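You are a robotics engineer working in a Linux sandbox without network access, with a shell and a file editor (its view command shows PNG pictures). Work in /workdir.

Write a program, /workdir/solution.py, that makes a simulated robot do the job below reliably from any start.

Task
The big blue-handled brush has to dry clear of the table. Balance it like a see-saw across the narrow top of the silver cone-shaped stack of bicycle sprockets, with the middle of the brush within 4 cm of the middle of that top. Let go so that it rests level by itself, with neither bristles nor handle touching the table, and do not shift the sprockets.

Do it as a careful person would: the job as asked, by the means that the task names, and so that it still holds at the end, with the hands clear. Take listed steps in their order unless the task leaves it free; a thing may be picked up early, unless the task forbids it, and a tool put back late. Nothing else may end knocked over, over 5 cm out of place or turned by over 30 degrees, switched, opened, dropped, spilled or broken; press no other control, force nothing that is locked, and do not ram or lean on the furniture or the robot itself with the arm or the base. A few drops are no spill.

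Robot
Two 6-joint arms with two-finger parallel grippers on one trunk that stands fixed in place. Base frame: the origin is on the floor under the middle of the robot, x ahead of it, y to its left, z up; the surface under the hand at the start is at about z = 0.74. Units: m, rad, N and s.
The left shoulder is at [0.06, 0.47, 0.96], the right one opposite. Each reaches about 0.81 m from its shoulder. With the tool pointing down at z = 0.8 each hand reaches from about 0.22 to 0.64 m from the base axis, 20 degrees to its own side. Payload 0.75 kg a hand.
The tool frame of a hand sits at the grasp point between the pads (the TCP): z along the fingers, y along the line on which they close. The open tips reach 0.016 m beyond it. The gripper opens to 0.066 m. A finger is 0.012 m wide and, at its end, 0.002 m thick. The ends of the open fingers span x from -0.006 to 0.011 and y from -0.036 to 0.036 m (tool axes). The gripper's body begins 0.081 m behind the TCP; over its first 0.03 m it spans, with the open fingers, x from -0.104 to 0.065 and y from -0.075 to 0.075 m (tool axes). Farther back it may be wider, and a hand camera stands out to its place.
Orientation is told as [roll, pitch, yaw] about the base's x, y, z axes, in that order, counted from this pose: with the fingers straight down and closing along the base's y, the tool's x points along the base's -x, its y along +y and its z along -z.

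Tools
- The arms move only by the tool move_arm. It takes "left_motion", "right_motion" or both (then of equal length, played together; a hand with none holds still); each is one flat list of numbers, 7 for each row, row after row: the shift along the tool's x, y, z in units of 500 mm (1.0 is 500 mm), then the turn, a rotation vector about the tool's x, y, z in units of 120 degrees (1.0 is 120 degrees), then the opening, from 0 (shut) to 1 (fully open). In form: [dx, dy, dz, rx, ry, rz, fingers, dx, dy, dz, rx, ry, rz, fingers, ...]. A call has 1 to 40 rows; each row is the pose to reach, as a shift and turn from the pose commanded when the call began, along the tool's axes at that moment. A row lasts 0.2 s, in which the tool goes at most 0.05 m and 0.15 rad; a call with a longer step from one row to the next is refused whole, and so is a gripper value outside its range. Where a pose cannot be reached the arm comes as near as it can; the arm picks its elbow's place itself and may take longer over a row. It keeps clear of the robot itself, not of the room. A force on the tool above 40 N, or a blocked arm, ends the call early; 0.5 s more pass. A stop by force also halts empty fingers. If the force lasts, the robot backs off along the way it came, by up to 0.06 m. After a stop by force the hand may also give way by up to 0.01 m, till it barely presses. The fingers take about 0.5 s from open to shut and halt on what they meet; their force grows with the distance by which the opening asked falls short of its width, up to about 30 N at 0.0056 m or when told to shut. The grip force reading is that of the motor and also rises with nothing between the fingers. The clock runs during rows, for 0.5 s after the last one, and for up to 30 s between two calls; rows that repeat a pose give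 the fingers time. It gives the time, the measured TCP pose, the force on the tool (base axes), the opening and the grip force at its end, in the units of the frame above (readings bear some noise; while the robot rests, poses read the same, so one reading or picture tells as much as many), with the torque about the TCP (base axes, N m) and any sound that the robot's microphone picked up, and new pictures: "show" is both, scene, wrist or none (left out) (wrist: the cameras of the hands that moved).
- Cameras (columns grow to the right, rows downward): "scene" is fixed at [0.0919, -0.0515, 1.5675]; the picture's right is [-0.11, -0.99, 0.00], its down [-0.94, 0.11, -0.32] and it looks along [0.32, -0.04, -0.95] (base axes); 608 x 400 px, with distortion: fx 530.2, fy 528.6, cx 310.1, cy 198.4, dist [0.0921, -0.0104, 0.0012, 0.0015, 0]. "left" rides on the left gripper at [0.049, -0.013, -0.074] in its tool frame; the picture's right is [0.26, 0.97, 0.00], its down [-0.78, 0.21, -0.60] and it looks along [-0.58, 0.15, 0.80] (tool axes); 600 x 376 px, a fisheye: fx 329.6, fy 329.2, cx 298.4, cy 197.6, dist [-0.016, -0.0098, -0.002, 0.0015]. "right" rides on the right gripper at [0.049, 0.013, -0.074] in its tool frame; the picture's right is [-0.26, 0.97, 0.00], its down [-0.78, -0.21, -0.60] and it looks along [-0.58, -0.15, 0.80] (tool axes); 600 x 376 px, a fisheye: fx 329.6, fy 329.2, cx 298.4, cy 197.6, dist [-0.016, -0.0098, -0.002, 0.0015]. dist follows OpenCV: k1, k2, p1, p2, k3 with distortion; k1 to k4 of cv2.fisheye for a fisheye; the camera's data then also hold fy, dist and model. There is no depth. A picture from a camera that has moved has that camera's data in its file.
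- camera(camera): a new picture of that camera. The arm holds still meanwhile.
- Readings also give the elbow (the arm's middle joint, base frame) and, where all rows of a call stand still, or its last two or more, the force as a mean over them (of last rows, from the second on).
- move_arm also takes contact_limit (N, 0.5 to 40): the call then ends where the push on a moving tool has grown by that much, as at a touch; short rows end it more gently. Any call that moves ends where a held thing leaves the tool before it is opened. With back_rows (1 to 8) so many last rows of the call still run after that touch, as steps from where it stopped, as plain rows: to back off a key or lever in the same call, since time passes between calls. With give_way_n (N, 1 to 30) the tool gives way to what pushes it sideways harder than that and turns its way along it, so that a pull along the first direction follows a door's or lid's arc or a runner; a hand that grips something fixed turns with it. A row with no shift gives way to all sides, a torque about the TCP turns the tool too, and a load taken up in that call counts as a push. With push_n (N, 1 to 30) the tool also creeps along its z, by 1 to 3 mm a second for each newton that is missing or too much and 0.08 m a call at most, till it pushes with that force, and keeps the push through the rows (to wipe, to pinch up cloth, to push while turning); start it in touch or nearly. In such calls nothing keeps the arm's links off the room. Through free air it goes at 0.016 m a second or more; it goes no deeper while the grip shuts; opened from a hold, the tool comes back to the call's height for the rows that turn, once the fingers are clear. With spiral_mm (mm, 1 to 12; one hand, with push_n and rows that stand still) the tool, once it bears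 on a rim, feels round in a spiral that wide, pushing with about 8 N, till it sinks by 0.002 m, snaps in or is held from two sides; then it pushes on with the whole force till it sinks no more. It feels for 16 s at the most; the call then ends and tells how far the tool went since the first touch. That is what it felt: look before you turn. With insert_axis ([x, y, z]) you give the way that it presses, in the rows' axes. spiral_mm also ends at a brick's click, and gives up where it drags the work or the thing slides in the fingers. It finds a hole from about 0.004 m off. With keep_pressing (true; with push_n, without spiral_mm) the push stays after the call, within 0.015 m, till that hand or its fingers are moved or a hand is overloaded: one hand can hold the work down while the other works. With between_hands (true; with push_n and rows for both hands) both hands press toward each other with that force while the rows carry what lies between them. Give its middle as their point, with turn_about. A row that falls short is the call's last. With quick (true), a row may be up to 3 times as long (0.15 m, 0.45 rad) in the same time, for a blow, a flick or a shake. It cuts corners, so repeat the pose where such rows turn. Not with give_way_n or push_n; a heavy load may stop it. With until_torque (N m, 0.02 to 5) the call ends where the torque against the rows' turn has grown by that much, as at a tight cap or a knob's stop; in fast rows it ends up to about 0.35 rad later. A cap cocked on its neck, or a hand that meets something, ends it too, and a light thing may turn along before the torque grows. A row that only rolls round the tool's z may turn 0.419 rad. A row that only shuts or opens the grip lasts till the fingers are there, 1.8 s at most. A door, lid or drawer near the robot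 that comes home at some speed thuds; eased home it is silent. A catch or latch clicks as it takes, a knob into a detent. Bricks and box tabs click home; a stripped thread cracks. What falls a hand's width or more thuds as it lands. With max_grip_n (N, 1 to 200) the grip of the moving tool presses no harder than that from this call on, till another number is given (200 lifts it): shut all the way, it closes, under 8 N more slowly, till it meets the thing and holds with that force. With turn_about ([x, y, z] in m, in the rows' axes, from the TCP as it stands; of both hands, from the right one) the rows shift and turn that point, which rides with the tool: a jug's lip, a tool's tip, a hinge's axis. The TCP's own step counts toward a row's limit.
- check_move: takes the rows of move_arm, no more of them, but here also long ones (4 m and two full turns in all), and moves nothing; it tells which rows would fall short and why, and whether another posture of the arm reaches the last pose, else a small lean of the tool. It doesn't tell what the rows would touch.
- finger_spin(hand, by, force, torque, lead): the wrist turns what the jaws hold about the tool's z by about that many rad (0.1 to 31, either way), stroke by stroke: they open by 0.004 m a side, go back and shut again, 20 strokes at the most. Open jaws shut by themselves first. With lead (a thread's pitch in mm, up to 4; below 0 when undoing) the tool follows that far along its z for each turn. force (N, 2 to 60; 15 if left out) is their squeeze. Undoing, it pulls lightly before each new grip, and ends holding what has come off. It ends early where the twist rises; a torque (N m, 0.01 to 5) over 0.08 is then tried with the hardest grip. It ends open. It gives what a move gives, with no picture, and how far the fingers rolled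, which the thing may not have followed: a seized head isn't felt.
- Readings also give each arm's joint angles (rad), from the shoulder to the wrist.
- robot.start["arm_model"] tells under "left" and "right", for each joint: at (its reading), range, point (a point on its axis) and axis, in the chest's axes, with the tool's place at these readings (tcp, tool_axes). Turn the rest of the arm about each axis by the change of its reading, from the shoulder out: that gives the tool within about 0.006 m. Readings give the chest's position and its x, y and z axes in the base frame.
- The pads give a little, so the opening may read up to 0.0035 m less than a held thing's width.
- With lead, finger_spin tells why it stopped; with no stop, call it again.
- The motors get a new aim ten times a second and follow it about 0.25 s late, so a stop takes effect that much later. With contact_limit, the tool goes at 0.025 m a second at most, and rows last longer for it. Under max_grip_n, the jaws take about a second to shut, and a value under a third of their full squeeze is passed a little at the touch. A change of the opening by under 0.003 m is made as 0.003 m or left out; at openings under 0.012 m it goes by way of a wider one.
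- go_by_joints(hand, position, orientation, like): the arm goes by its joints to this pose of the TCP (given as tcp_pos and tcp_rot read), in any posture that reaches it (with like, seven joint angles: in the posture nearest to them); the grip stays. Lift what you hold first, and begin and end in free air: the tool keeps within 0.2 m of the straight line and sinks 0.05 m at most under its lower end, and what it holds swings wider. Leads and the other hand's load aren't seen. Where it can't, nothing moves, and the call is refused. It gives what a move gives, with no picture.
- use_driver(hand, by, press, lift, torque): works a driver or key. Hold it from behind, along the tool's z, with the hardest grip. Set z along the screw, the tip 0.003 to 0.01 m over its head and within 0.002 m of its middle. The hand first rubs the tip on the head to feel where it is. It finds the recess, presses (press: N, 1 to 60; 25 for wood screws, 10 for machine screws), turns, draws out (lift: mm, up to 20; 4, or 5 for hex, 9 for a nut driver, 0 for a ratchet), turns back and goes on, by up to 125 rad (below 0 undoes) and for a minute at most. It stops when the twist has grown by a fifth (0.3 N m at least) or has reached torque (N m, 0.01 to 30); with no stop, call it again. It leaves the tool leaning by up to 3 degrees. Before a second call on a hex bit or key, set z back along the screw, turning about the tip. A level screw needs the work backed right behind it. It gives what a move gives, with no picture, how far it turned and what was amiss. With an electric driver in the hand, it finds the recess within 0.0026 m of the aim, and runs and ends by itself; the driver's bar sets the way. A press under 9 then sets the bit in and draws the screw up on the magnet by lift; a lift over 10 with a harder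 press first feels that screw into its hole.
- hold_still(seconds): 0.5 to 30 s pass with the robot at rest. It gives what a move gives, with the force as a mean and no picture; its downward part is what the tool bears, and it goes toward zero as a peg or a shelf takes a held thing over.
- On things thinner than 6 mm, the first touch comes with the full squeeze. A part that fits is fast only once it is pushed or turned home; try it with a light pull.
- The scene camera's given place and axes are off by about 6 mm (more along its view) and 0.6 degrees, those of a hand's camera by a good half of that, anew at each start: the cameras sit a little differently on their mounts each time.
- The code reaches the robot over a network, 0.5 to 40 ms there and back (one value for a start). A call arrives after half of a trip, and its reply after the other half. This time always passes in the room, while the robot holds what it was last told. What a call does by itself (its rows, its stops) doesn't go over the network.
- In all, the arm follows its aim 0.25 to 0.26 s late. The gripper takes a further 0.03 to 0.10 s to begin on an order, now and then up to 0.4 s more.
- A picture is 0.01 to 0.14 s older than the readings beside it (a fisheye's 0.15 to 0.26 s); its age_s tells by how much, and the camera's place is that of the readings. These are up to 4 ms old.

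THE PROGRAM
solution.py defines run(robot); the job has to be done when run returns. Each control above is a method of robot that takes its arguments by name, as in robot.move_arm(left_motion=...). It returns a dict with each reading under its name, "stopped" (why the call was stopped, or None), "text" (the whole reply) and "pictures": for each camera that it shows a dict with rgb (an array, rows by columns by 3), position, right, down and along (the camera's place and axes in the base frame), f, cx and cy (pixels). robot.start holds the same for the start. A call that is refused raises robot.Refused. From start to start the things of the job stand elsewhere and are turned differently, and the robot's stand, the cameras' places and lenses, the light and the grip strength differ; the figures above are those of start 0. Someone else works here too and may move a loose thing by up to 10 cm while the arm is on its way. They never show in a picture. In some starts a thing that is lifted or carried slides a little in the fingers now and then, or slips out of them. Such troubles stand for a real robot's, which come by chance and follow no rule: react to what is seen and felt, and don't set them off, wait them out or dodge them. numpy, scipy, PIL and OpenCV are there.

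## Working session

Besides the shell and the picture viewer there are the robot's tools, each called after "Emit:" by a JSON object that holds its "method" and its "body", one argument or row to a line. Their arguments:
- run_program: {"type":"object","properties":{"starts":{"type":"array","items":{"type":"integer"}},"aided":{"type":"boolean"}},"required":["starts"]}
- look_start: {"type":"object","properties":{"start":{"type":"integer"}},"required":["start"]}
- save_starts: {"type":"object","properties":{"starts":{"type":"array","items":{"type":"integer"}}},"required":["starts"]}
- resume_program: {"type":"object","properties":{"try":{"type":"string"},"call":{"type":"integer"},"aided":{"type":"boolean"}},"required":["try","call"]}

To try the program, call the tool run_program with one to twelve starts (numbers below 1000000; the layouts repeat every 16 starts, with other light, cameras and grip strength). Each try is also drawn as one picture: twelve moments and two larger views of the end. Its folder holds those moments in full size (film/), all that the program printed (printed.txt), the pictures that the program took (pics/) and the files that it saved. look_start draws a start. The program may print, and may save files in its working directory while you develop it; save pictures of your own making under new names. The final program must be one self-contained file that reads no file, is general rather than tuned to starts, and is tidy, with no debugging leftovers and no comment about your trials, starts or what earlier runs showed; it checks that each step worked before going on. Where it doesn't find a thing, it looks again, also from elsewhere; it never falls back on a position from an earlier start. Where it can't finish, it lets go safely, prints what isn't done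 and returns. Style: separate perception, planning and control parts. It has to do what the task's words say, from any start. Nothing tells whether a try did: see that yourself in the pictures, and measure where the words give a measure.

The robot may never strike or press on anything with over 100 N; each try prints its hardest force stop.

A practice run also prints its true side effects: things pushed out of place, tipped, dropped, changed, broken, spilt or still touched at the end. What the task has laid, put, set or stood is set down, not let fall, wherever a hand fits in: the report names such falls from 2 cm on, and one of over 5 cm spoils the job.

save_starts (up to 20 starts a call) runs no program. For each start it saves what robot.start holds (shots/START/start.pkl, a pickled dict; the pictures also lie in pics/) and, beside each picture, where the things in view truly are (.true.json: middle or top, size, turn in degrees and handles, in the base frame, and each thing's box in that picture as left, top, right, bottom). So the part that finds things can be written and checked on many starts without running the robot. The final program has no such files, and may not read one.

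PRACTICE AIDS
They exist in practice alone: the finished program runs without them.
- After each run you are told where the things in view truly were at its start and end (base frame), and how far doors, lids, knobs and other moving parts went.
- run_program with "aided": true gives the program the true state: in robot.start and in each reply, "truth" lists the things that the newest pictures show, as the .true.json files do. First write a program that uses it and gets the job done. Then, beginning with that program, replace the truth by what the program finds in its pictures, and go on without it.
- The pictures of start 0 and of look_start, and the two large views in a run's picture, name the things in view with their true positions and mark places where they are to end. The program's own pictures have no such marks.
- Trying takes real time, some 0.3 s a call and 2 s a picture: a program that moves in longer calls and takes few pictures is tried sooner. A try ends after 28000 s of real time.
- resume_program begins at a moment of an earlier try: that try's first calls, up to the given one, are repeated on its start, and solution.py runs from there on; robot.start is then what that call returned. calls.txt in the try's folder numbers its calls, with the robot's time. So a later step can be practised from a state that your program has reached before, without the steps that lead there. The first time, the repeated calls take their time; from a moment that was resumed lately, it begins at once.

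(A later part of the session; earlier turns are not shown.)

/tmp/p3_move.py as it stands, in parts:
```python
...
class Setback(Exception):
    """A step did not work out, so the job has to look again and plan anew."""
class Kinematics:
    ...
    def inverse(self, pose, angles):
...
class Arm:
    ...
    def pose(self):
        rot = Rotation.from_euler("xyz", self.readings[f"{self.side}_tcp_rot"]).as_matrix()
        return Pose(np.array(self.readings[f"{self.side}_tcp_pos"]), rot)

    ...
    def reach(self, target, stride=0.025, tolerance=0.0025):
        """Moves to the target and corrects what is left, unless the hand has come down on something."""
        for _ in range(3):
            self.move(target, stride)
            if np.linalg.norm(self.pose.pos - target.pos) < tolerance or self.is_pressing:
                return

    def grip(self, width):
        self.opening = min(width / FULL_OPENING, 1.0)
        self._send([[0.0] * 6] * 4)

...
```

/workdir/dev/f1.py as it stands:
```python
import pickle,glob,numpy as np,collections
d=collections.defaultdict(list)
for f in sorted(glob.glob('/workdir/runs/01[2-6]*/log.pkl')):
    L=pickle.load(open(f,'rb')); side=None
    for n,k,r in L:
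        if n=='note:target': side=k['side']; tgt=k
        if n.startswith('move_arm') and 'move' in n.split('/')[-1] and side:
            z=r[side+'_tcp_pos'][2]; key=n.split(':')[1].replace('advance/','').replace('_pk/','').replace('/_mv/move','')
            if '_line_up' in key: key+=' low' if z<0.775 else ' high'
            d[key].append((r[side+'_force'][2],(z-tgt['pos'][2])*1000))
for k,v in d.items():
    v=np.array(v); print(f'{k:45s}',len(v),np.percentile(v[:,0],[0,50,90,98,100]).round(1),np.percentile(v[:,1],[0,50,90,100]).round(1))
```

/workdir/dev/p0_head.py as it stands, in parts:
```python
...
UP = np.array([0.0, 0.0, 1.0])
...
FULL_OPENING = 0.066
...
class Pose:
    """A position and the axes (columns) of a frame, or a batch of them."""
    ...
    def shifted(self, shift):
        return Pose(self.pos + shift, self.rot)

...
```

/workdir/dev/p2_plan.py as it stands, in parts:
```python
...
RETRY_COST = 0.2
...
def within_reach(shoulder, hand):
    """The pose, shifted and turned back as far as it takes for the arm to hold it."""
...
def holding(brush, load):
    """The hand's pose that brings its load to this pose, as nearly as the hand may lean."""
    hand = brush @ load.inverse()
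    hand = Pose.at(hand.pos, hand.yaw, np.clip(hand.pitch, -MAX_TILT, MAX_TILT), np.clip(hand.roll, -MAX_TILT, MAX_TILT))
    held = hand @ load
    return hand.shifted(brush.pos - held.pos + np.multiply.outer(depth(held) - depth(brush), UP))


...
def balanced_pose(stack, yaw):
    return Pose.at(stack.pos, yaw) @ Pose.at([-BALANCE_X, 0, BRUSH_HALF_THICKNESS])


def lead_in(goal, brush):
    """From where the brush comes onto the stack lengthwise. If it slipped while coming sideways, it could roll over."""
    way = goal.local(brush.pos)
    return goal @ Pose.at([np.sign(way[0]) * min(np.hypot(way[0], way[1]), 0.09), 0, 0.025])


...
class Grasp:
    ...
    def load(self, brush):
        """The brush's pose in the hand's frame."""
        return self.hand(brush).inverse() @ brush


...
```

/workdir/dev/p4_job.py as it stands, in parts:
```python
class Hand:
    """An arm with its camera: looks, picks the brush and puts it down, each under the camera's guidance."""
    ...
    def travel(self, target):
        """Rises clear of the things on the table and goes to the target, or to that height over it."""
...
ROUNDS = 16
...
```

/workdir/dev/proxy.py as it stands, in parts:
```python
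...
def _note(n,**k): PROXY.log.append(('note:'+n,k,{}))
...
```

View /workdir/runs/021_start122/film.png

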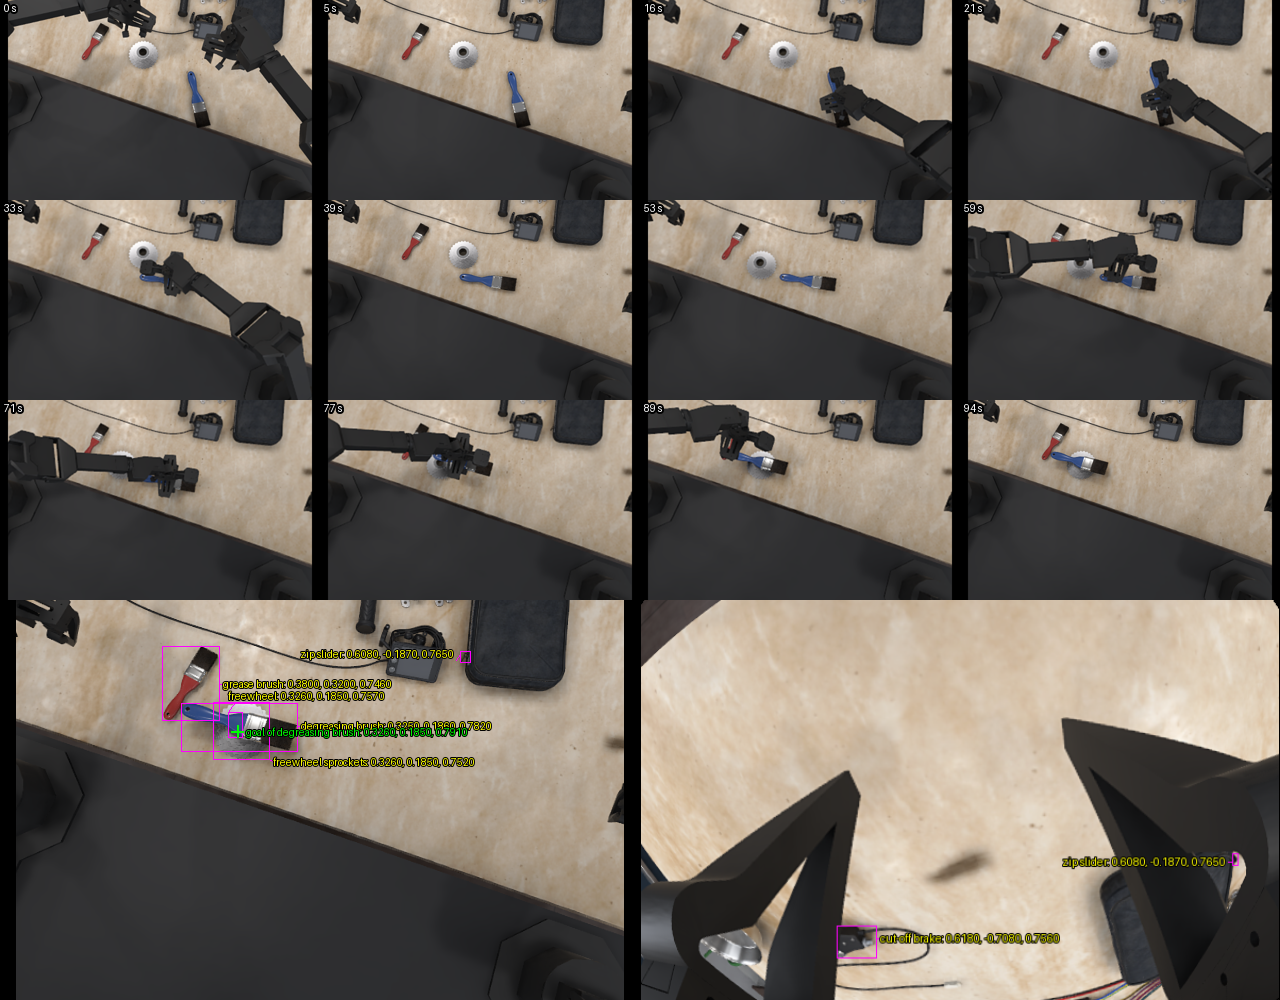

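```bash
cd /workdir/dev; python3 rep.py 2 021_start127 | sed -n '28,110p' | cut -c1-170; for r in 120 121 122 123 124 125 126; do python3 rep.py 2 021_start$r | grep -E "_put_down" | cut -c1-170; echo; done
```

```text
 20 locate_stack           stack ok 1.00  91 rel [  33.9 -147.1   23.8] z 0.776 
 GRASP right (0.027, 1, 0.26, 0.0) [-1.1  3.  -1.8] 63
21   advance/_pk/pick/travel/_mv/move 49.7 [1.2 2.5 1. ] z 0.841 F [9.7, 11.9, -5.7] w 0.066
22   advance/_pk/pick/_line_up/reach/_mv/move 51.2 [-0.3 -0.6 -0.1] z 0.7906 F [3.6, 4.4, 4.5] w 0.066
 23 _pk/pick/_line_up      brush ok 0.93  86 p -3 r 1 hand@[16.2 -3.7 24.7] 
24   advance/_pk/pick/_line_up/reach/_mv/move 52.7 [ 0.3  0.3 -0.4] z 0.7865 F [4.7, 2.5, 5.0] w 0.066
 25 _pk/pick/_line_up      brush ok 0.93  81 p -2 r 1 hand@[25.8  0.6 21.7] 
26   advance/_pk/pick/_line_up/reach/_mv/move 54.7 [-0.7 -0.4  0.1] z 0.7586 F [4.0, 3.2, 4.5] w 0.066
 27 _pk/pick/_line_up      brush ok 0.94  83 p -2 r 2 hand@[25.5  2.2 -6.2] 
28   advance/_pk/pick/grip 57.0 [-1.1 -0.5 -0.4] z 0.7581 F [-4.8, -4.7, 7.1] w 0.05
 29 _pk/pick/_check_load   brush ok 0.97  73 p -2 r 2 hand@[25.9 -0.1 -6.4] 
30   advance/_pk/pick/travel/_mv/move 59.6 [-2.4 -2.6 -3.1] z 0.8181 F [-2.7, -2.5, -10.2] w 0.05
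31   advance/_pk/pick/travel/_mv/move 60.4 [0.5 0.4 0.4] z 0.8216 F [-1.5, -1.5, -9.0] w 0.05
 32 _pk/pick/_check_load   brush ok 0.98  46 p 15 r 2 hand@[ 23.5  -0.8 -12.9] 
33   survey/step_aside/grip 62.6 [1.1 1.1 1.4] z 0.8226 F [-0.8, -0.1, -9.1] w 0.05
34   survey/step_aside/_put_down/reach/_mv/move 64.2 [1.1 1.5 2.4] z 0.7706 F [2.0, 3.5, 4.2] w 0.05
35   survey/step_aside/_put_down/reach/_mv/move 64.9 [ 0.4  0.7 -0.9] z 0.7673 F [3.4, 2.7, 4.4] w 0.05
36   survey/step_aside/_put_down/_mv/move 65.8 [-0.9 -0.8 -1.1] z 0.7591 F [3.8, 1.5, 3.6] w 0.05
37   survey/step_aside/_put_down/_mv/move 66.8 [-1.1 -1.1  2.9] z 0.7581 F [-9.2, -10.1, 12.3] w 0.05
38   survey/step_aside/_put_down/grip 68.3 [-1.  -0.7  0.4] z 0.7556 F [-5.4, -6.3, 7.7] w 0.066
39   survey/step_aside/_put_down/_mv/move 69.9 [-1.4 -1.5 -5.2] z 0.7846 F [-2.6, -1.9, -8.8] w 0.066
40   survey/step_aside/travel/_mv/move 71.4 [-0.8 -0.8  0. ] z 0.84 F [-2.8, -2.1, -8.7] w 0.066
41   survey/step_aside/travel/_mv/move 76.0 [ -5.3 105.6 -29.6] z 0.9004 F [12.8, 4.7, -2.2] w 0.066
42   survey/step_aside/travel/_mv/move 78.9 [-1.3  0.8  0.8] z 0.9308 F [-7.6, 0.3, -5.9] w 0.066
 43 survey                 brush ok 0.96 157 p 0 r -0 
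 43 survey                 brush ok 0.96 157 p -0 r -0 
 43 survey                 stack ok 0.99 119 rel [  32.1 -155.9   -5.9] z 0.774 
44   advance/inspect/travel/_mv/move 84.3 [ -14.  -122.5   25.7] z 0.8967 F [-10.5, -7.3, 0.4] w 0.066
45   advance/inspect/travel/_mv/move 86.7 [ 1.5 -0.4 -1.4] z 0.8696 F [-9.1, -11.5, 1.1] w 0.066
 46 inspect                brush ok 0.98 145 p -4 r 0 hand@[-39.6  -5.5  96.9] 
 46 inspect                stack ok 0.97  33 rel [  23.5 -152.2   21.7] z 0.775 
47   advance/locate_stack/travel/_mv/move 92.3 [ -4.4 -84.2  10. ] z 0.8594 F [-13.7, -15.5, 0.2] w 0.066
48   advance/locate_stack/travel/_mv/move 96.7 [-1.1  0.   0.4] z 0.8498 F [-14.2, -22.7, -2.0] w 0.066
 49 locate_stack           stack ok 0.94  87 rel [  28.3 -156.5   24.7] z 0.777 
 GRASP right (0.027, 1, 0.0, 0.0) [-1.1  3.  -1.8] 63
50   advance/_pk/pick/travel/_mv/move 102.1 [31.5 69.4  6.6] z 0.8466 F [11.9, 16.4, -3.1] w 0.066
51   advance/_pk/pick/travel/_mv/move 106.1 [2.3 3.5 0.7] z 0.8407 F [8.9, 13.6, -4.1] w 0.066
52   advance/_pk/pick/_line_up/reach/_mv/move 107.6 [ 0.  -1.   0.4] z 0.7914 F [1.6, 4.8, 5.6] w 0.066
 53 _pk/pick/_line_up      brush ok 0.95  91 p -3 r 0 hand@[17.1  1.2 22.3] 
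54   advance/_pk/pick/_line_up/reach/_mv/move 109.2 [-1.8 -1.8 -0.9] z 0.7892 F [-8.8, -11.5, 2.7] w 0.066
55   advance/_pk/pick/_line_up/reach/_mv/move 109.9 [-0.   0.2 -0.8] z 0.7893 F [-7.8, -10.9, 4.2] w 0.066
 56 _pk/pick/_line_up      brush ok 0.98  87 p -3 r 1 hand@[26.1 -0.1 20.9] 
57   advance/_pk/pick/_line_up/reach/_mv/move 111.8 [ 0.5  1.3 -0.2] z 0.7623 F [1.7, 2.9, 5.2] w 0.066
 58 _pk/pick/_line_up      brush ok 0.98  87 p -3 r 1 hand@[24.9 -0.6 -6.1] 
59   advance/_pk/pick/grip 114.2 [ 0.5  0.9 -1.2] z 0.7613 F [-1.5, -1.0, 6.1] w 0.05
 60 _pk/pick/_check_load   brush ok 0.99  84 p -2 r 1 hand@[24.6 -0.  -6. ] 
61   advance/_pk/pick/travel/_mv/move 116.8 [-1.  -2.2 -2.4] z 0.8193 F [-2.1, -2.3, -10.3] w 0.05
62   advance/_pk/pick/travel/_mv/move 117.5 [0.8 1.4 0.3] z 0.822 F [-1.4, -2.1, -8.7] w 0.05
 63 _pk/pick/_check_load   brush ok 0.97  56 p -4 r 1 hand@[24.9 -0.3 -6.7] 
64   advance/balance/travel/_mv/move 123.0 [-37.2 -11.    0.8] z 0.8211 F [-11.5, -12.3, 1.6] w 0.05
65   advance/balance/travel/_mv/move 126.6 [-1.6 -1.4  0.5] z 0.8208 F [-12.9, -12.3, 0.6] w 0.05
66   advance/balance/reach/_mv/move 128.5 [-1.  -0.1 -0.7] z 0.8146 F [-14.5, -19.5, 0.8] w 0.05
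 67 balance/_check_load    brush ok 0.97  87 p 2 r -0 hand@[26.7  1.2 -6.5] 
 67 balance/_check_load    stack ok 1.00  14 rel [  6.4   0.4 -27.4] z 0.777 
68   advance/balance/reach/_mv/move 130.2 [2.6 1.5 1.6] z 0.8025 F [15.1, 20.1, -6.1] w 0.05
69   advance/balance/reach/_mv/move 130.9 [-0.2  0.  -1.1] z 0.7998 F [16.3, 20.8, -5.9] w 0.05
 70 balance/_check_load    brush ok 0.98  89 p 2 r 0 hand@[26.3  1.  -4.9] 
 70 balance/_check_load    stack ok 0.89  25 rel [  4.1  -0.7 -12.7] z 0.775 
71   advance/balance/_put_down/_mv/move 132.6 [ 1.7 -0.4  2.3] z 0.7991 F [16.0, 19.7, -6.4] w 0.05
72   advance/balance/_put_down/_mv/move 133.6 [1.6 0.3 3.8] z 0.7956 F [4.2, 3.6, 10.0] w 0.05
73   advance/balance/_put_down/grip 135.1 [-0.1  0.5 -0.2] z 0.7916 F [4.4, 3.8, 4.4] w 0.066
74   advance/balance/_put_down/_mv/move 136.6 [-1.4 -1.9 -5.2] z 0.8213 F [-3.3, -3.6, -9.0] w 0.066
75   advance/inspect/travel/_mv/move 137.6 [-0.2  0.  -0.2] z 0.8398 F [-2.1, -2.0, -7.2] w 0.066
76   advance/inspect/travel/_mv/move 138.7 [-1.6 -2.7 -3.4] z 0.902 F [-12.2, -17.7, -2.6] w 0.066
 77 inspect                brush ok 1.00 164 p 7 r 1 hand@[-36.4 -14.4 108.1] 
 77 inspect                stack ok 1.00  49 rel [ 6.5 -0.9 -9.1] z 0.777 
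78   survey/step_aside/travel/_mv/move 144.4 [11.1 84.  -5.9] z 0.9241 F [13.9, 4.8, 1.1] w 0.066
79   survey/step_aside/travel/_mv/move 145.8 [ 4.2  2.6 -2.5] z 0.9275 F [14.5, 0.3, 1.1] w 0.066
 80 survey                 brush ok 0.71  97 p -2 r 5 
 80 survey                 brush ok 0.69 115 p -0 r -0 
 80 survey                 stack ok 0.78  39 rel [ 1.5 -0.8 -7.1] z 0.774 
29   advance/balance/_put_down/_mv/move 43.9 [-0.8  0.5 -0.1] z 0.7959 F [-9.5, -19.7, 1.6] w 0.0502
30   advance/balance/_put_down/_mv/move 44.8 [0.6 0.7 2.3] z 0.7933 F [-6.1, -14.3, 4.5] w 0.0502
31   advance/balance/_put_down/grip 46.3 [ 0.4 -0.5 -1.6] z 0.7894 F [-7.7, -17.5, 3.4] w 0.0661
32   advance/balance/_put_down/_mv/move 47.9 [ 0.5  0.4 -2.3] z 0.8208 F [10.1, 22.0, -6.4] w 0.0661

27   advance/balance/_put_down/_mv/move 42.3 [ 0.8 -0.7 -1. ] z 0.801 F [7.5, 4.9, 4.9] w 0.0502
28   advance/balance/_put_down/_mv/move 43.2 [ 0.9 -0.3  4.3] z 0.8013 F [-17.8, -20.8, 6.5] w 0.0502
29   advance/balance/_put_down/grip 44.8 [-0.9  0.9  1.8] z 0.7988 F [-6.4, -8.7, 3.8] w 0.066
30   advance/balance/_put_down/_mv/move 46.4 [-2.8  3.4 -2.3] z 0.8298 F [17.2, 19.3, -5.0] w 0.066

20   advance/lay/_put_down/reach/_mv/move 26.8 [2.1 5.8 3.8] z 0.7766 F [2.2, 4.1, 4.4] w 0.0502
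21   advance/lay/_put_down/reach/_mv/move 27.5 [ 1.  -0.5 -2.7] z 0.7701 F [10.3, 18.3, -7.0] w 0.0502
22   advance/lay/_put_down/reach/_mv/move 28.2 [ 0.  -0.4 -0.5] z 0.7723 F [10.9, 18.3, -8.0] w 0.0502
23   advance/lay/_put_down/_mv/move 29.1 [-0.5  0.5  2.3] z 0.7671 F [-3.6, -6.0, 3.3] w 0.0502
24   advance/lay/_put_down/_mv/move 30.0 [0.  0.3 3.7] z 0.7635 F [-9.0, -14.5, 6.2] w 0.0502
25   advance/lay/_put_down/grip 31.6 [-0.4 -0.3  1.4] z 0.7612 F [-7.1, -11.4, 6.0] w 0.066
26   advance/lay/_put_down/_mv/move 33.1 [-1.7 -1.6 -4.3] z 0.7918 F [1.3, -0.8, -8.5] w 0.066
58   advance/balance/_put_down/_mv/move 82.7 [-0.7  0.1 -0.2] z 0.7988 F [2.4, -3.8, 6.4] w 0.0504
59   advance/balance/_put_down/_mv/move 83.7 [-0.9  0.5  2.7] z 0.7967 F [-8.0, 7.7, 12.5] w 0.0504
60   advance/balance/_put_down/grip 85.2 [-1.2  1.  -0.1] z 0.7939 F [-5.7, 4.3, 5.7] w 0.066
61   advance/balance/_put_down/_mv/move 86.7 [ 1.7  0.1 -2.5] z 0.8251 F [9.2, -10.8, -8.4] w 0.066

31   advance/balance/_put_down/_mv/move 59.2 [ 0.5 -0.1 -0.3] z 0.7976 F [14.2, 18.7, -7.0] w 0.0499
32   advance/balance/_put_down/_mv/move 60.1 [0.8 1.6 2.9] z 0.7958 F [1.3, 0.1, 9.2] w 0.0499
33   advance/balance/_put_down/grip 61.7 [ 0.2  0.3 -0.8] z 0.7921 F [-2.2, -4.4, 4.0] w 0.066
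34   advance/balance/_put_down/_mv/move 63.2 [ 0.1 -0.8 -2.1] z 0.8235 F [12.6, 16.6, -6.2] w 0.066

27   advance/balance/_put_down/_mv/move 41.6 [0.9 1.1 0.7] z 0.7983 F [11.1, 19.1, -5.1] w 0.0502
28   advance/balance/_put_down/_mv/move 42.5 [0.9 1.3 2.3] z 0.7949 F [5.5, 8.6, 10.2] w 0.0502
29   advance/balance/_put_down/grip 44.1 [ 0.1  0.1 -2.8] z 0.7898 F [-0.4, -1.2, 3.4] w 0.066
30   advance/balance/_put_down/_mv/move 45.6 [-0.7 -1.4 -5.2] z 0.8182 F [10.3, 18.6, -7.5] w 0.066

31   advance/lay/_put_down/reach/_mv/move 44.4 [0.8 0.4 0.2] z 0.7722 F [-10.5, -16.8, 4.5] w 0.0499
32   advance/lay/_put_down/_mv/move 45.5 [0.1 0.1 1.3] z 0.7653 F [-4.3, -7.6, 6.6] w 0.0499
33   advance/lay/_put_down/_mv/move 46.5 [1.5 2.4 4.8] z 0.7638 F [0.8, 2.0, 8.6] w 0.0499
34   advance/lay/_put_down/grip 48.0 [1.8 0.8 0. ] z 0.759 F [-0.3, -1.0, 5.5] w 0.0661
35   advance/lay/_put_down/_mv/move 49.6 [-1.2 -2.7 -8.1] z 0.7856 F [-0.5, -3.3, -9.2] w 0.0661
61   advance/balance/_put_down/_mv/move 85.9 [-0.5  0.2 -0.9] z 0.7961 F [1.1, -1.1, 5.7] w 0.0505
62   advance/balance/_put_down/_mv/move 86.8 [ 1.8 -1.4  2.9] z 0.7949 F [1.2, -2.3, 11.3] w 0.0505
63   advance/balance/_put_down/grip 88.4 [ 0.4  0.1 -0.3] z 0.7917 F [0.3, -0.3, 5.1] w 0.0661
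64   advance/balance/_put_down/_mv/move 90.0 [ 0.3  0.2 -1.7] z 0.8237 F [8.8, -11.7, -7.5] w 0.0661

21   advance/lay/_put_down/reach/_mv/move 28.6 [-1.1  1.2  0.2] z 0.7738 F [-9.7, -15.3, 4.6] w 0.0502
22   advance/lay/_put_down/_mv/move 29.7 [ 0.2  0.4 -0.3] z 0.7653 F [0.2, 1.9, 4.5] w 0.0502
23   advance/lay/_put_down/_mv/move 30.6 [0.9 0.9 2.5] z 0.7631 F [-0.8, 0.1, 8.0] w 0.0502
24   advance/lay/_put_down/grip 32.1 [0.4 0.3 0.2] z 0.7608 F [0.4, 2.7, 4.5] w 0.0661
25   advance/lay/_put_down/_mv/move 33.6 [ 1.1 -0.2 -3.7] z 0.7921 F [0.1, 1.4, -9.0] w 0.0661
50   advance/balance/_put_down/_mv/move 70.3 [-0.6  0.4 -0.4] z 0.7999 F [2.3, -2.8, 4.7] w 0.0502
51   advance/balance/_put_down/_mv/move 71.2 [-0.3 -0.1  1.6] z 0.7969 F [-8.2, 5.8, 6.0] w 0.0502
52   advance/balance/_put_down/grip 73.6 [-0.4 -0.   1.5] z 0.7968 F [0.3, -0.7, 0.1] w 0.0661
53   advance/balance/_put_down/_mv/move 75.1 [-0.3  1.6 -2.7] z 0.8278 F [8.2, -6.2, -7.1] w 0.0661
```

View /workdir/runs/021_start127/film.png

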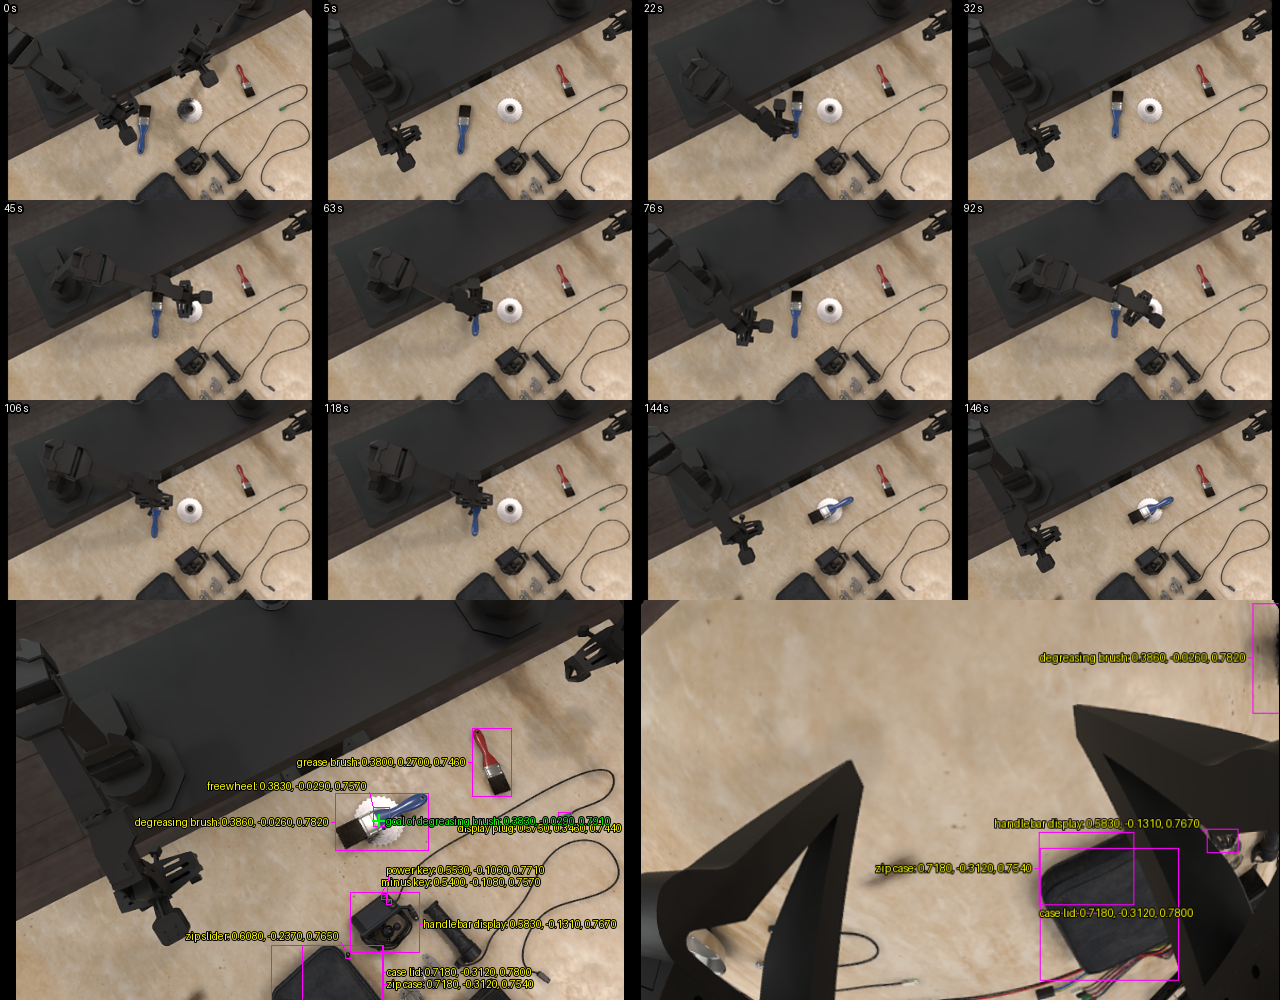

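```bash
cd /workdir/dev; cat > drop2.py <<'EOF'

_balance=Hand.balance; DROPS=list(range(8)); ROUNDS=30; RETRY_COST=0.03
def _bal(s,yaw,stack):
    if not DROPS: return _balance(s,yaw,stack)
    i=DROPS.pop(); rng=np.random.default_rng(int(PROXY.start['pictures']['scene']['rgb'].sum())+i)
    goal=balanced_pose(stack,yaw); start=lead_in(goal,s.arm.pose@s.load)
    a=holding(start,s.load); s.travel(within_reach(s.shoulder,a))
    b=holding(goal,s.load).shifted(0.02*UP); u=rng.uniform(-0.3,0.85)
    s.arm.reach(within_reach(s.shoulder,Pose(a.pos+u*(b.pos-a.pos),b.rot)),stride=0.012)
    _note('drop',kind='axial',off=[u,0,0],way=np.cos(s.load.yaw),x=s.load.inverse().pos[0])
    s.load=None; s.arm.grip(s.arm.width+0.005); s.arm.grip(FULL_OPENING); raise Setback('t')
Hand.balance=_bal
_print=print
def print(*a):
    if a[0]!='Looking again: t.': _print(a[0][:70])
EOF
bash build.sh proxy.py drop2.py; cat s4.py s5.py s6.py; python3 f1.py | tail
```

```text
import sys,pickle,glob; import numpy as np
np.set_printoptions(precision=0,suppress=True)
for f in sorted(glob.glob(f'/workdir/runs/{sys.argv[1]}/log.pkl')):
    L=pickle.load(open(f,'rb')); tilt=0; d=None; out=[]
    for n,k,r in L:
        if n=='note:drop': d=k; before=tilt
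        for t in r.get('truth') or []:
            if t['name']=='degreasing brush':
                tilt=t['tilt']
                if d and n.startswith('camera'):
                    out.append(f"{d['kind'][:3]}{'+' if d['way']>0 else '-'}{'f' if d['x']>0 else 'n'} {d['off'][0 if d['kind']=='axial' else 1]*1000:.0f}:{abs(tilt-180*(before>90)):.0f}"); d=None
    print(f.split('/')[-2],' | '.join(out))
import sys,pickle,glob; import numpy as np
np.set_printoptions(precision=0,suppress=True)
for f in sorted(glob.glob(f'/workdir/runs/{sys.argv[1]}/log.pkl')):
    L=pickle.load(open(f,'rb')); prev={}; call=0; print(f.split('/')[-2]); T={}; since={}
    for j,(n,k,r) in enumerate(L):
        if n=='note:grasp': g=(k['side'],k['g'])
        if n.startswith('note'): continue
        call+=j>0
        for t in r.get('truth') or []: T[t['name']]=t
        for t in r.get('truth') or []:
            if t['name'] in('freewheel','grease brush'):
                p=np.r_[np.array(t['centre'])*1000,t['yaw']]; q=prev.get(t['name'],p)
                if np.abs(p-q).max()>2.5:
                    b=T['degreasing brush']; print('  ',since[t['name']],'-',call,n.split(':')[1].replace('advance/','').replace('_pk/','')[:28],t['name'][:6],p-q,g,'tilt',b['tilt'])
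                prev[t['name']]=p; since[t['name']]=call
import sys,pickle,glob,collections; from dbg import *; from data import *
S=load(); np.set_printoptions(precision=0,suppress=True,linewidth=220)
for f in sorted(glob.glob(f'/workdir/runs/{sys.argv[1]}/log.pkl')):
    L=pickle.load(open(f,'rb')); T={}; out=[]; ref=None
    for j,(n,k,r) in enumerate(L):
        if 'left_tcp_pos' in r: last=r
        for t in r.get('truth') or []: T[t['name']]=t
        if n=='note:grasp': ref=None; g=k['g']; side=k['side']; out.append({0.03:'F',-0.033:'N',-0.07:'H'}.get(g[0],'F')+('+' if g[1]>0 else '-')+('L' if g[3] else ''))
        if 'left the tool' in str(r.get('stopped')): out[-1]+='!'
        if n.startswith('move_arm') and '_check_load' in n:
            p=np.degrees((tool(S,last,side).inverse()@S.Pose.at(true_brush(S,T).pos,true_brush(S,T).yaw,true_brush(S,T).pitch)).pitch)
            if ref is None: ref=p; force=last[side+'_grasp_force']
            elif abs(p-ref)>3: out[-1]+=f'{p-ref:+.0f}'
    print(f.split('/')[-2],force,' '.join(out))
give_up/put_back/_let_go                      2 [-9.3  3.7 14.1 16.2 16.7] [-3.7 -0.4  2.2  2.9]
_bal/_find_stack/travel                       9 [-10.5  -0.1   1.9   2.2   2.3] [-2.3  1.2  2.9  3. ]
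_bal/travel                                   6 [-7.4 -2.9  2.3  3.2  3.4] [-2.5 -0.6  0.3  0.5]
_bal/balance/_find_stack/travel               5 [-7.5 -5.6  0.8  1.   1.1] [-21.4   0.4  11.2  17.2]
_bal/balance/reach                            13 [-8.  -5.3  4.6  6.1  6.6] [-3.7  0.1  3.7 19.5]
_bal/balance/_let_go                          4 [5.4 5.8 7.7 8.3 8.5] [0.3 2.4 2.8 2.9]
_bal/balance/_let_go/_open                    4 [-8.4 -7.8 -6.8 -6.6 -6.5] [-4.2 -2.7 -1.4 -1. ]
lay/_let_go/_open                             2 [-8.7 -8.6 -8.6 -8.6 -8.6] [-4.3 -2.3 -0.7 -0.3]
balance/_find_stack/travel                    2 [-6.9 -1.8  2.3  3.1  3.3] [0.5 0.8 1.  1.1]
balance/_let_go/_open                         2 [-9.3 -9.1 -8.9 -8.9 -8.9] [-4.1 -3.3 -2.6 -2.5]
```

Emit:
{"method": "run_program", "body": {
  "starts": [201,204,206,208,211,213],
  "aided": true
}}

```text
start 201: the program ran to its end; ended at 704 s after 452 calls; force stops 0; side effects: none; picture: runs/022_start201/film.png
truly, at the start (base frame, m): degreasing brush middle [0.347, -0.133, 0.748], turned 42.0 degrees; freewheel middle [0.42, 0.022, 0.757], turned -7.0 degrees; freewheel sprockets middle [0.42, 0.022, 0.752], turned to 0.0 degrees (shut 0.0, open 360.0); zip slider middle [0.608, -0.237, 0.765], slid to 0.0 (shut 0.0, open 0.197); grease brush middle [0.38, 0.27, 0.746], turned -10.0 degrees; handlebar display middle [0.583, -0.131, 0.767], turned -90.0 degrees; plus key middle [0.566, -0.104, 0.785], slid to -0.0 (shut 0.0, open 0.002); power key middle [0.553, -0.106, 0.771], slid to -0.0 (shut 0.0, open 0.002); minus key middle [0.54, -0.108, 0.757], slid to -0.0 (shut 0.0, open 0.002); case lid middle [0.718, -0.312, 0.78], turned to -0.0 degrees (shut 0.0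, open 170.0); zip case middle [0.718, -0.312, 0.754], turned -78.0 degrees; display lead middle [0.573, -0.011, 0.752]; hose clamp middle [0.749, -0.161, 0.75], turned -90.0 degrees; axle plate middle [0.751, -0.167, 0.742], turned -90.0 degrees; torque arm middle [0.752, -0.15, 0.742], turned -90.0 degrees; hose clamp middle [0.719, -0.096, 0.75], turned -90.0 degrees
truly, at the end (base frame, m): degreasing brush middle [0.421, 0.03, 0.781], turned -109.0 degrees; freewheel middle [0.42, 0.022, 0.757], turned -7.0 degrees; grease brush middle [0.38, 0.27, 0.746], turned -10.0 degrees; display plug middle [0.575, 0.346, 0.744], turned 180.0 degrees; zip slider middle [0.608, -0.237, 0.765], slid to 0.0 (shut 0.0, open 0.197); handlebar display middle [0.583, -0.131, 0.767], turned -90.0 degrees; case lid middle [0.718, -0.312, 0.78], turned to -0.0 degrees (shut 0.0, open 170.0)
truly, parts that move: freewheel sprockets turns from 0 (shut) to 360 (open) degrees: 0 at the start, 0 to 0 on the way, -0 at the end; zip slider slides from 0 (shut) to 197 (open) mm: 0 at the start, 0 to 0 on the way, 0 at the end; plus key slides from 0 (shut) to 2 (open) mm: -0 at the start, -0 to -0 on the way, -0 at the end; power key slides from 0 (shut) to 2 (open) mm: -0 at the start, -0 to -0 on the way, -0 at the end; minus key slides from 0 (shut) to 2 (open) mm: -0 at the start, -0 to -0 on the way, -0 at the end; case lid turns from 0 (shut) to 170 (open) degrees: -0 at the start, -0 to -0 on the way, -0 at the end; right clamp band turns from 0 (shut) to 15 (open) degrees: 0 at the start, 0 to 0 on the way, 0 at the end; throttle grip turns from 0 (shut) to 65 (open) degrees: -0 at the start, -0 to -0 on the way, -0 at the end
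Done: the brush rests level on the sprocket stack.

start 204: the program ran to its end; ended at 422 s after 275 calls; force stops 0; side effects: none; picture: runs/022_start204/film.png
truly, at the start (base frame, m): degreasing brush middle [0.31, -0.143, 0.748], turned 33.0 degrees; freewheel middle [0.32, 0.064, 0.757], turned 35.0 degrees; freewheel sprockets middle [0.32, 0.064, 0.752], turned to -0.0 degrees (shut 0.0, open 360.0); display lead middle [0.573, 0.039, 0.752]; plus key middle [0.566, -0.054, 0.785], slid to -0.0 (shut 0.0, open 0.002); power key middle [0.553, -0.056, 0.771], slid to -0.0 (shut 0.0, open 0.002); minus key middle [0.54, -0.057, 0.757], slid to -0.0 (shut 0.0, open 0.002); zip slider middle [0.608, -0.187, 0.765], slid to 0.0 (shut 0.0, open 0.197); handlebar display middle [0.583, -0.081, 0.767], turned -90.0 degrees; grease brush middle [0.38, 0.32, 0.746], turned -10.0 degrees; throttle grip middle [0.654, 0.031, 0.76], turned to -0.0 degrees (shut 0.0, open 65.0); case lid middle [0.718, -0.262, 0.78], turned to -0.0 degrees (shut 0.0, open 170.0); twist throttle middle [0.73, 0.035, 0.761], turned -78.0 degrees; zip case middle [0.718, -0.262, 0.754], turned -78.0 degrees; hose clamp middle [0.719, -0.046, 0.75], turned -90.0 degrees; torque arm middle [0.728, -0.035, 0.742], turned -90.0 degrees
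truly, at the end (base frame, m): degreasing brush middle [0.33, 0.082, 0.781], turned -116.0 degrees; grease brush middle [0.38, 0.32, 0.746], turned -10.0 degrees; display plug middle [0.575, 0.396, 0.744], turned 180.0 degrees; cut-off brake middle [0.618, -0.708, 0.756], turned -90.0 degrees; zip slider middle [0.608, -0.187, 0.765], slid to 0.0 (shut 0.0, open 0.197); freewheel sprockets middle [0.32, 0.064, 0.752], turned to 0.0 degrees (shut 0.0, open 360.0)
truly, parts that move: freewheel sprockets turns from 0 (shut) to 360 (open) degrees: -0 at the start, -0 to -0 on the way, 0 at the end; plus key slides from 0 (shut) to 2 (open) mm: -0 at the start, -0 to -0 on the way, -0 at the end; power key slides from 0 (shut) to 2 (open) mm: -0 at the start, -0 to -0 on the way, -0 at the end; minus key slides from 0 (shut) to 2 (open) mm: -0 at the start, -0 to -0 on the way, -0 at the end; zip slider slides from 0 (shut) to 197 (open) mm: 0 at the start, 0 to 0 on the way, 0 at the end; throttle grip turns from 0 (shut) to 65 (open) degrees: -0 at the start, -0 to -0 on the way, -0 at the end; case lid turns from 0 (shut) to 170 (open) degrees: -0 at the start, -0 to -0 on the way, -0 at the end; left clamp screw turns from 0 (shut) to 360 (open) degrees: 0 at the start, 0 to 0 on the way, 0 at the end
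Done: the brush rests level on the sprocket stack.

start 206: the program ran to its end; ended at 480 s after 313 calls; force stops 0; side effects: none; picture: runs/022_start206/film.png
truly, at the start (base frame, m): degreasing brush middle [0.381, -0.104, 0.748], turned -68.0 degrees; freewheel middle [0.405, 0.137, 0.758], turned 3.0 degrees; freewheel sprockets middle [0.405, 0.137, 0.753], turned to 0.1 degrees (shut 0.0, open 360.0); plus key middle [0.516, -0.104, 0.785], slid to -0.0 (shut 0.0, open 0.002); power key middle [0.503, -0.106, 0.771], slid to -0.0 (shut 0.0, open 0.002); minus key middle [0.49, -0.108, 0.757], slid to -0.0 (shut 0.0, open 0.002); handlebar display middle [0.533, -0.131, 0.767], turned -90.0 degrees; grease brush middle [0.33, 0.27, 0.746], turned -10.0 degrees; zip slider middle [0.558, -0.237, 0.765], slid to 0.0 (shut 0.0, open 0.197); display lead middle [0.523, -0.011, 0.752]; throttle grip middle [0.604, -0.019, 0.76], turned to -0.0 degrees (shut 0.0, open 65.0); display plug middle [0.525, 0.346, 0.744], turned 180.0 degrees; throttle lead middle [0.664, 0.202, 0.744]; left clamp screw middle [0.663, -0.115, 0.75], turned to 0.0 degrees (shut 0.0, open 360.0); hose clamp middle [0.669, -0.096, 0.75], turned -90.0 degrees; case lid middle [0.668, -0.312, 0.78], turned to -0.0 degrees (shut 0.0, open 170.0)
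truly, at the end (base frame, m): degreasing brush middle [0.407, 0.139, 0.782], turned 180.0 degrees; freewheel middle [0.405, 0.137, 0.758], turned 3.0 degrees; grease brush middle [0.329, 0.271, 0.746], turned -3.0 degrees; display plug middle [0.525, 0.346, 0.744], turned 180.0 degrees; zip slider middle [0.558, -0.237, 0.765], slid to 0.0 (shut 0.0, open 0.197); freewheel sprockets middle [0.405, 0.137, 0.753], turned to -0.1 degrees (shut 0.0, open 360.0); case lid middle [0.668, -0.312, 0.78], turned to -0.0 degrees (shut 0.0, open 170.0); handlebar display middle [0.533, -0.131, 0.767], turned -90.0 degrees; zip case middle [0.668, -0.312, 0.754], turned -78.0 degrees; cut-off brake middle [0.568, -0.758, 0.756], turned -90.0 degrees; minus key middle [0.49, -0.108, 0.757], slid to -0.0 (shut 0.0, open 0.002); power key middle [0.503, -0.106, 0.771], slid to -0.0 (shut 0.0, open 0.002); plus key middle [0.516, -0.104, 0.785], slid to -0.0 (shut 0.0, open 0.002)
truly, parts that move: freewheel sprockets turns from 0 (shut) to 360 (open) degrees: 0.1 at the start, -0.4 to 0.1 on the way, -0.1 at the end; plus key slides from 0 (shut) to 2 (open) mm: -0 at the start, -0 to -0 on the way, -0 at the end; power key slides from 0 (shut) to 2 (open) mm: -0 at the start, -0 to -0 on the way, -0 at the end; minus key slides from 0 (shut) to 2 (open) mm: -0 at the start, -0 to -0 on the way, -0 at the end; zip slider slides from 0 (shut) to 197 (open) mm: 0 at the start, 0 to 0 on the way, 0 at the end; throttle grip turns from 0 (shut) to 65 (open) degrees: -0 at the start, -0 to -0 on the way, -0 at the end; left clamp screw turns from 0 (shut) to 360 (open) degrees: 0 at the start, 0 to 0 on the way, 0 at the end; case lid turns from 0 (shut) to 170 (open) degrees: -0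 at the start, -0 to -0 on the way, -0 at the end
Done: the brush rests level on the sprocket stack.

start 208: the program ran to its end; ended at 719 s after 459 calls; force stops 0; side effects: none; picture: runs/022_start208/film.png
truly, at the start (base frame, m): degreasing brush middle [0.385, -0.129, 0.748], turned 14.0 degrees; freewheel middle [0.425, 0.001, 0.757], turned -92.0 degrees; grease brush middle [0.38, 0.22, 0.746], turned -10.0 degrees; freewheel sprockets middle [0.425, 0.001, 0.752], turned to 0.0 degrees (shut 0.0, open 360.0); plus key middle [0.566, -0.154, 0.785], slid to -0.0 (shut 0.0, open 0.002); power key middle [0.553, -0.156, 0.771], slid to -0.0 (shut 0.0, open 0.002); handlebar display middle [0.583, -0.181, 0.767], turned -90.0 degrees; minus key middle [0.54, -0.158, 0.757], slid to -0.0 (shut 0.0, open 0.002); zip slider middle [0.608, -0.287, 0.765], slid to 0.0 (shut 0.0, open 0.197); display plug middle [0.575, 0.296, 0.744], turned 180.0 degrees; display lead middle [0.573, -0.061, 0.752]; throttle lead middle [0.714, 0.152, 0.744]; throttle grip middle [0.654, -0.069, 0.76], turned to -0.0 degrees (shut 0.0, open 65.0); case lid middle [0.718, -0.362, 0.78], turned to -0.0 degrees (shut 0.0, open 170.0); zip case middle [0.718, -0.362, 0.754], turned -78.0 degrees; hose clamp middle [0.719, -0.146, 0.75], turned -90.0 degrees
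truly, at the end (base frame, m): degreasing brush middle [0.427, -0.001, 0.782], turned -112.0 degrees; freewheel middle [0.425, 0.001, 0.757], turned -92.0 degrees; grease brush middle [0.38, 0.22, 0.746], turned -10.0 degrees; display plug middle [0.575, 0.296, 0.744], turned 180.0 degrees; zip slider middle [0.608, -0.287, 0.765], slid to 0.0 (shut 0.0, open 0.197); handlebar display middle [0.583, -0.181, 0.767], turned -90.0 degrees; minus key middle [0.54, -0.158, 0.757], slid to -0.0 (shut 0.0, open 0.002); power key middle [0.553, -0.156, 0.771], slid to -0.0 (shut 0.0, open 0.002); plus key middle [0.566, -0.154, 0.785], slid to -0.0 (shut 0.0, open 0.002); case lid middle [0.718, -0.362, 0.78], turned to -0.0 degrees (shut 0.0, open 170.0); zip case middle [0.718, -0.362, 0.754], turned -78.0 degrees
truly, parts that move: freewheel sprockets turns from 0 (shut) to 360 (open) degrees: 0 at the start, -0.6 to 0 on the way, -0.6 at the end; plus key slides from 0 (shut) to 2 (open) mm: -0 at the start, -0 to -0 on the way, -0 at the end; power key slides from 0 (shut) to 2 (open) mm: -0 at the start, -0 to -0 on the way, -0 at the end; minus key slides from 0 (shut) to 2 (open) mm: -0 at the start, -0 to -0 on the way, -0 at the end; zip slider slides from 0 (shut) to 197 (open) mm: 0 at the start, 0 to 0 on the way, 0 at the end; throttle grip turns from 0 (shut) to 65 (open) degrees: -0 at the start, -0 to -0 on the way, -0 at the end; case lid turns from 0 (shut) to 170 (open) degrees: -0 at the start, -0 to -0 on the way, -0 at the end; left clamp screw turns from 0 (shut) to 360 (open) degrees: 0 at the start, 0 to 0 on the way, 0 at the end
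Looking again: the right arm stopped (stopped in row 5 (right hand): t
Looking again: the right arm stopped (stopped in row 5 (right hand): t
Looking again: the right arm stopped (stopped in row 5 (right hand): t
Looking again: the right arm stopped (stopped in row 6 (right hand): t
Looking again: the right arm stopped (stopped in row 6 (right hand): t
Looking again: the right arm stopped (stopped in row 6 (right hand): t
Done: the brush rests level on the sprocket stack.

start 211: the program ran to its end; ended at 93 s after 66 calls; force stops 0; side effects: none; picture: runs/022_start211/film.png
truly, at the start (base frame, m): degreasing brush middle [0.359, -0.263, 0.748], turned -28.0 degrees; freewheel middle [0.345, 0.18, 0.757], turned -11.0 degrees; freewheel sprockets middle [0.345, 0.18, 0.752], turned to 0.0 degrees (shut 0.0, open 360.0); grease brush middle [0.38, 0.27, 0.746], turned -10.0 degrees; display lead middle [0.573, -0.011, 0.752]; plus key middle [0.566, -0.104, 0.785], slid to -0.0 (shut 0.0, open 0.002); power key middle [0.553, -0.106, 0.771], slid to -0.0 (shut 0.0, open 0.002); minus key middle [0.54, -0.108, 0.757], slid to -0.0 (shut 0.0, open 0.002); handlebar display middle [0.583, -0.131, 0.767], turned -90.0 degrees; throttle grip middle [0.654, -0.019, 0.76], turned to -0.0 degrees (shut 0.0, open 65.0); zip slider middle [0.608, -0.237, 0.765], slid to 0.0 (shut 0.0, open 0.197); display plug middle [0.575, 0.346, 0.744], turned 180.0 degrees; throttle lead middle [0.714, 0.202, 0.744]; twist throttle middle [0.73, -0.015, 0.761], turned -78.0 degrees; torque arm middle [0.728, -0.085, 0.742], turned -90.0 degrees; hose clamp middle [0.719, -0.096, 0.75], turned -90.0 degrees
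truly, at the end (base frame, m): degreasing brush middle [0.355, 0.173, 0.781], turned -43.0 degrees; freewheel middle [0.345, 0.18, 0.757], turned -11.0 degrees; grease brush middle [0.38, 0.27, 0.746], turned -10.0 degrees; display plug middle [0.575, 0.346, 0.744], turned 180.0 degrees; freewheel sprockets middle [0.345, 0.18, 0.752], turned to -0.0 degrees (shut 0.0, open 360.0); zip slider middle [0.608, -0.237, 0.765], slid to 0.0 (shut 0.0, open 0.197); handlebar display middle [0.583, -0.131, 0.767], turned -90.0 degrees; case lid middle [0.718, -0.312, 0.78], turned to -0.0 degrees (shut 0.0, open 170.0)
truly, parts that move: freewheel sprockets turns from 0 (shut) to 360 (open) degrees: 0 at the start, 0 to 0 on the way, -0 at the end; plus key slides from 0 (shut) to 2 (open) mm: -0 at the start, -0 to -0 on the way, -0 at the end; power key slides from 0 (shut) to 2 (open) mm: -0 at the start, -0 to -0 on the way, -0 at the end; minus key slides from 0 (shut) to 2 (open) mm: -0 at the start, -0 to -0 on the way, -0 at the end; throttle grip turns from 0 (shut) to 65 (open) degrees: -0 at the start, -0 to -0 on the way, -0 at the end; zip slider slides from 0 (shut) to 197 (open) mm: 0 at the start, 0 to 0 on the way, 0 at the end; case lid turns from 0 (shut) to 170 (open) degrees: -0 at the start, -0 to -0 on the way, -0 at the end; right clamp screw turns from 0 (shut) to 360 (open) degrees: -0 at the start, -0 to -0 on the way, -0 at the end
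Looking again: the brush has moved.
Done: the brush rests level on the sprocket stack.

start 213: the program ran to its end; ended at 567 s after 387 calls; force stops 0; side effects: none; picture: runs/022_start213/film.png
truly, at the start (base frame, m): degreasing brush middle [0.402, -0.209, 0.748], turned 49.0 degrees; freewheel middle [0.432, 0.119, 0.757], turned 69.0 degrees; freewheel sprockets middle [0.432, 0.119, 0.752], turned to 0.0 degrees (shut 0.0, open 360.0); zip slider middle [0.608, -0.187, 0.765], slid to 0.0 (shut 0.0, open 0.197); grease brush middle [0.38, 0.32, 0.746], turned -10.0 degrees; handlebar display middle [0.583, -0.081, 0.767], turned -90.0 degrees; display lead middle [0.573, 0.039, 0.752]; power key middle [0.553, -0.056, 0.771], slid to -0.0 (shut 0.0, open 0.002); plus key middle [0.566, -0.054, 0.785], slid to -0.0 (shut 0.0, open 0.002); minus key middle [0.54, -0.057, 0.757], slid to -0.0 (shut 0.0, open 0.002); throttle grip middle [0.654, 0.031, 0.76], turned to -0.0 degrees (shut 0.0, open 65.0); case lid middle [0.718, -0.262, 0.78], turned to -0.0 degrees (shut 0.0, open 170.0); zip case middle [0.718, -0.262, 0.754], turned -78.0 degrees; twist throttle middle [0.73, 0.035, 0.761], turned -78.0 degrees; throttle lead middle [0.714, 0.253, 0.744]; hose clamp middle [0.749, -0.111, 0.75], turned -90.0 degrees
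truly, at the end (base frame, m): degreasing brush middle [0.431, 0.113, 0.782], turned 58.0 degrees; freewheel middle [0.432, 0.119, 0.757], turned 69.0 degrees; grease brush middle [0.38, 0.32, 0.746], turned -10.0 degrees; display plug middle [0.575, 0.396, 0.744], turned 180.0 degrees; freewheel sprockets middle [0.432, 0.119, 0.752], turned to 0.0 degrees (shut 0.0, open 360.0); cut-off brake middle [0.618, -0.708, 0.756], turned -90.0 degrees; zip slider middle [0.608, -0.187, 0.765], slid to 0.0 (shut 0.0, open 0.197)
truly, parts that move: freewheel sprockets turns from 0 (shut) to 360 (open) degrees: 0 at the start, 0 to 0 on the way, 0 at the end; zip slider slides from 0 (shut) to 197 (open) mm: 0 at the start, 0 to 0 on the way, 0 at the end; power key slides from 0 (shut) to 2 (open) mm: -0 at the start, -0 to -0 on the way, -0 at the end; plus key slides from 0 (shut) to 2 (open) mm: -0 at the start, -0 to -0 on the way, -0 at the end; minus key slides from 0 (shut) to 2 (open) mm: -0 at the start, -0 to -0 on the way, -0 at the end; throttle grip turns from 0 (shut) to 65 (open) degrees: -0 at the start, -0 to -0 on the way, -0 at the end; case lid turns from 0 (shut) to 170 (open) degrees: -0 at the start, -0 to -0 on the way, -0 at the end; left clamp screw turns from 0 (shut) to 360 (open) degrees: 0 at the start, 0 to 0 on the way, 0 at the end
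Looking again: the brush has moved.
Looking again: the left arm stopped (stopped in row 5 (left hand): the
Looking again: the left arm stopped (stopped in row 5 (left hand): the
Looking again: the left arm stopped (stopped in row 6 (left hand): the
Done: the brush rests level on the sprocket stack.
```

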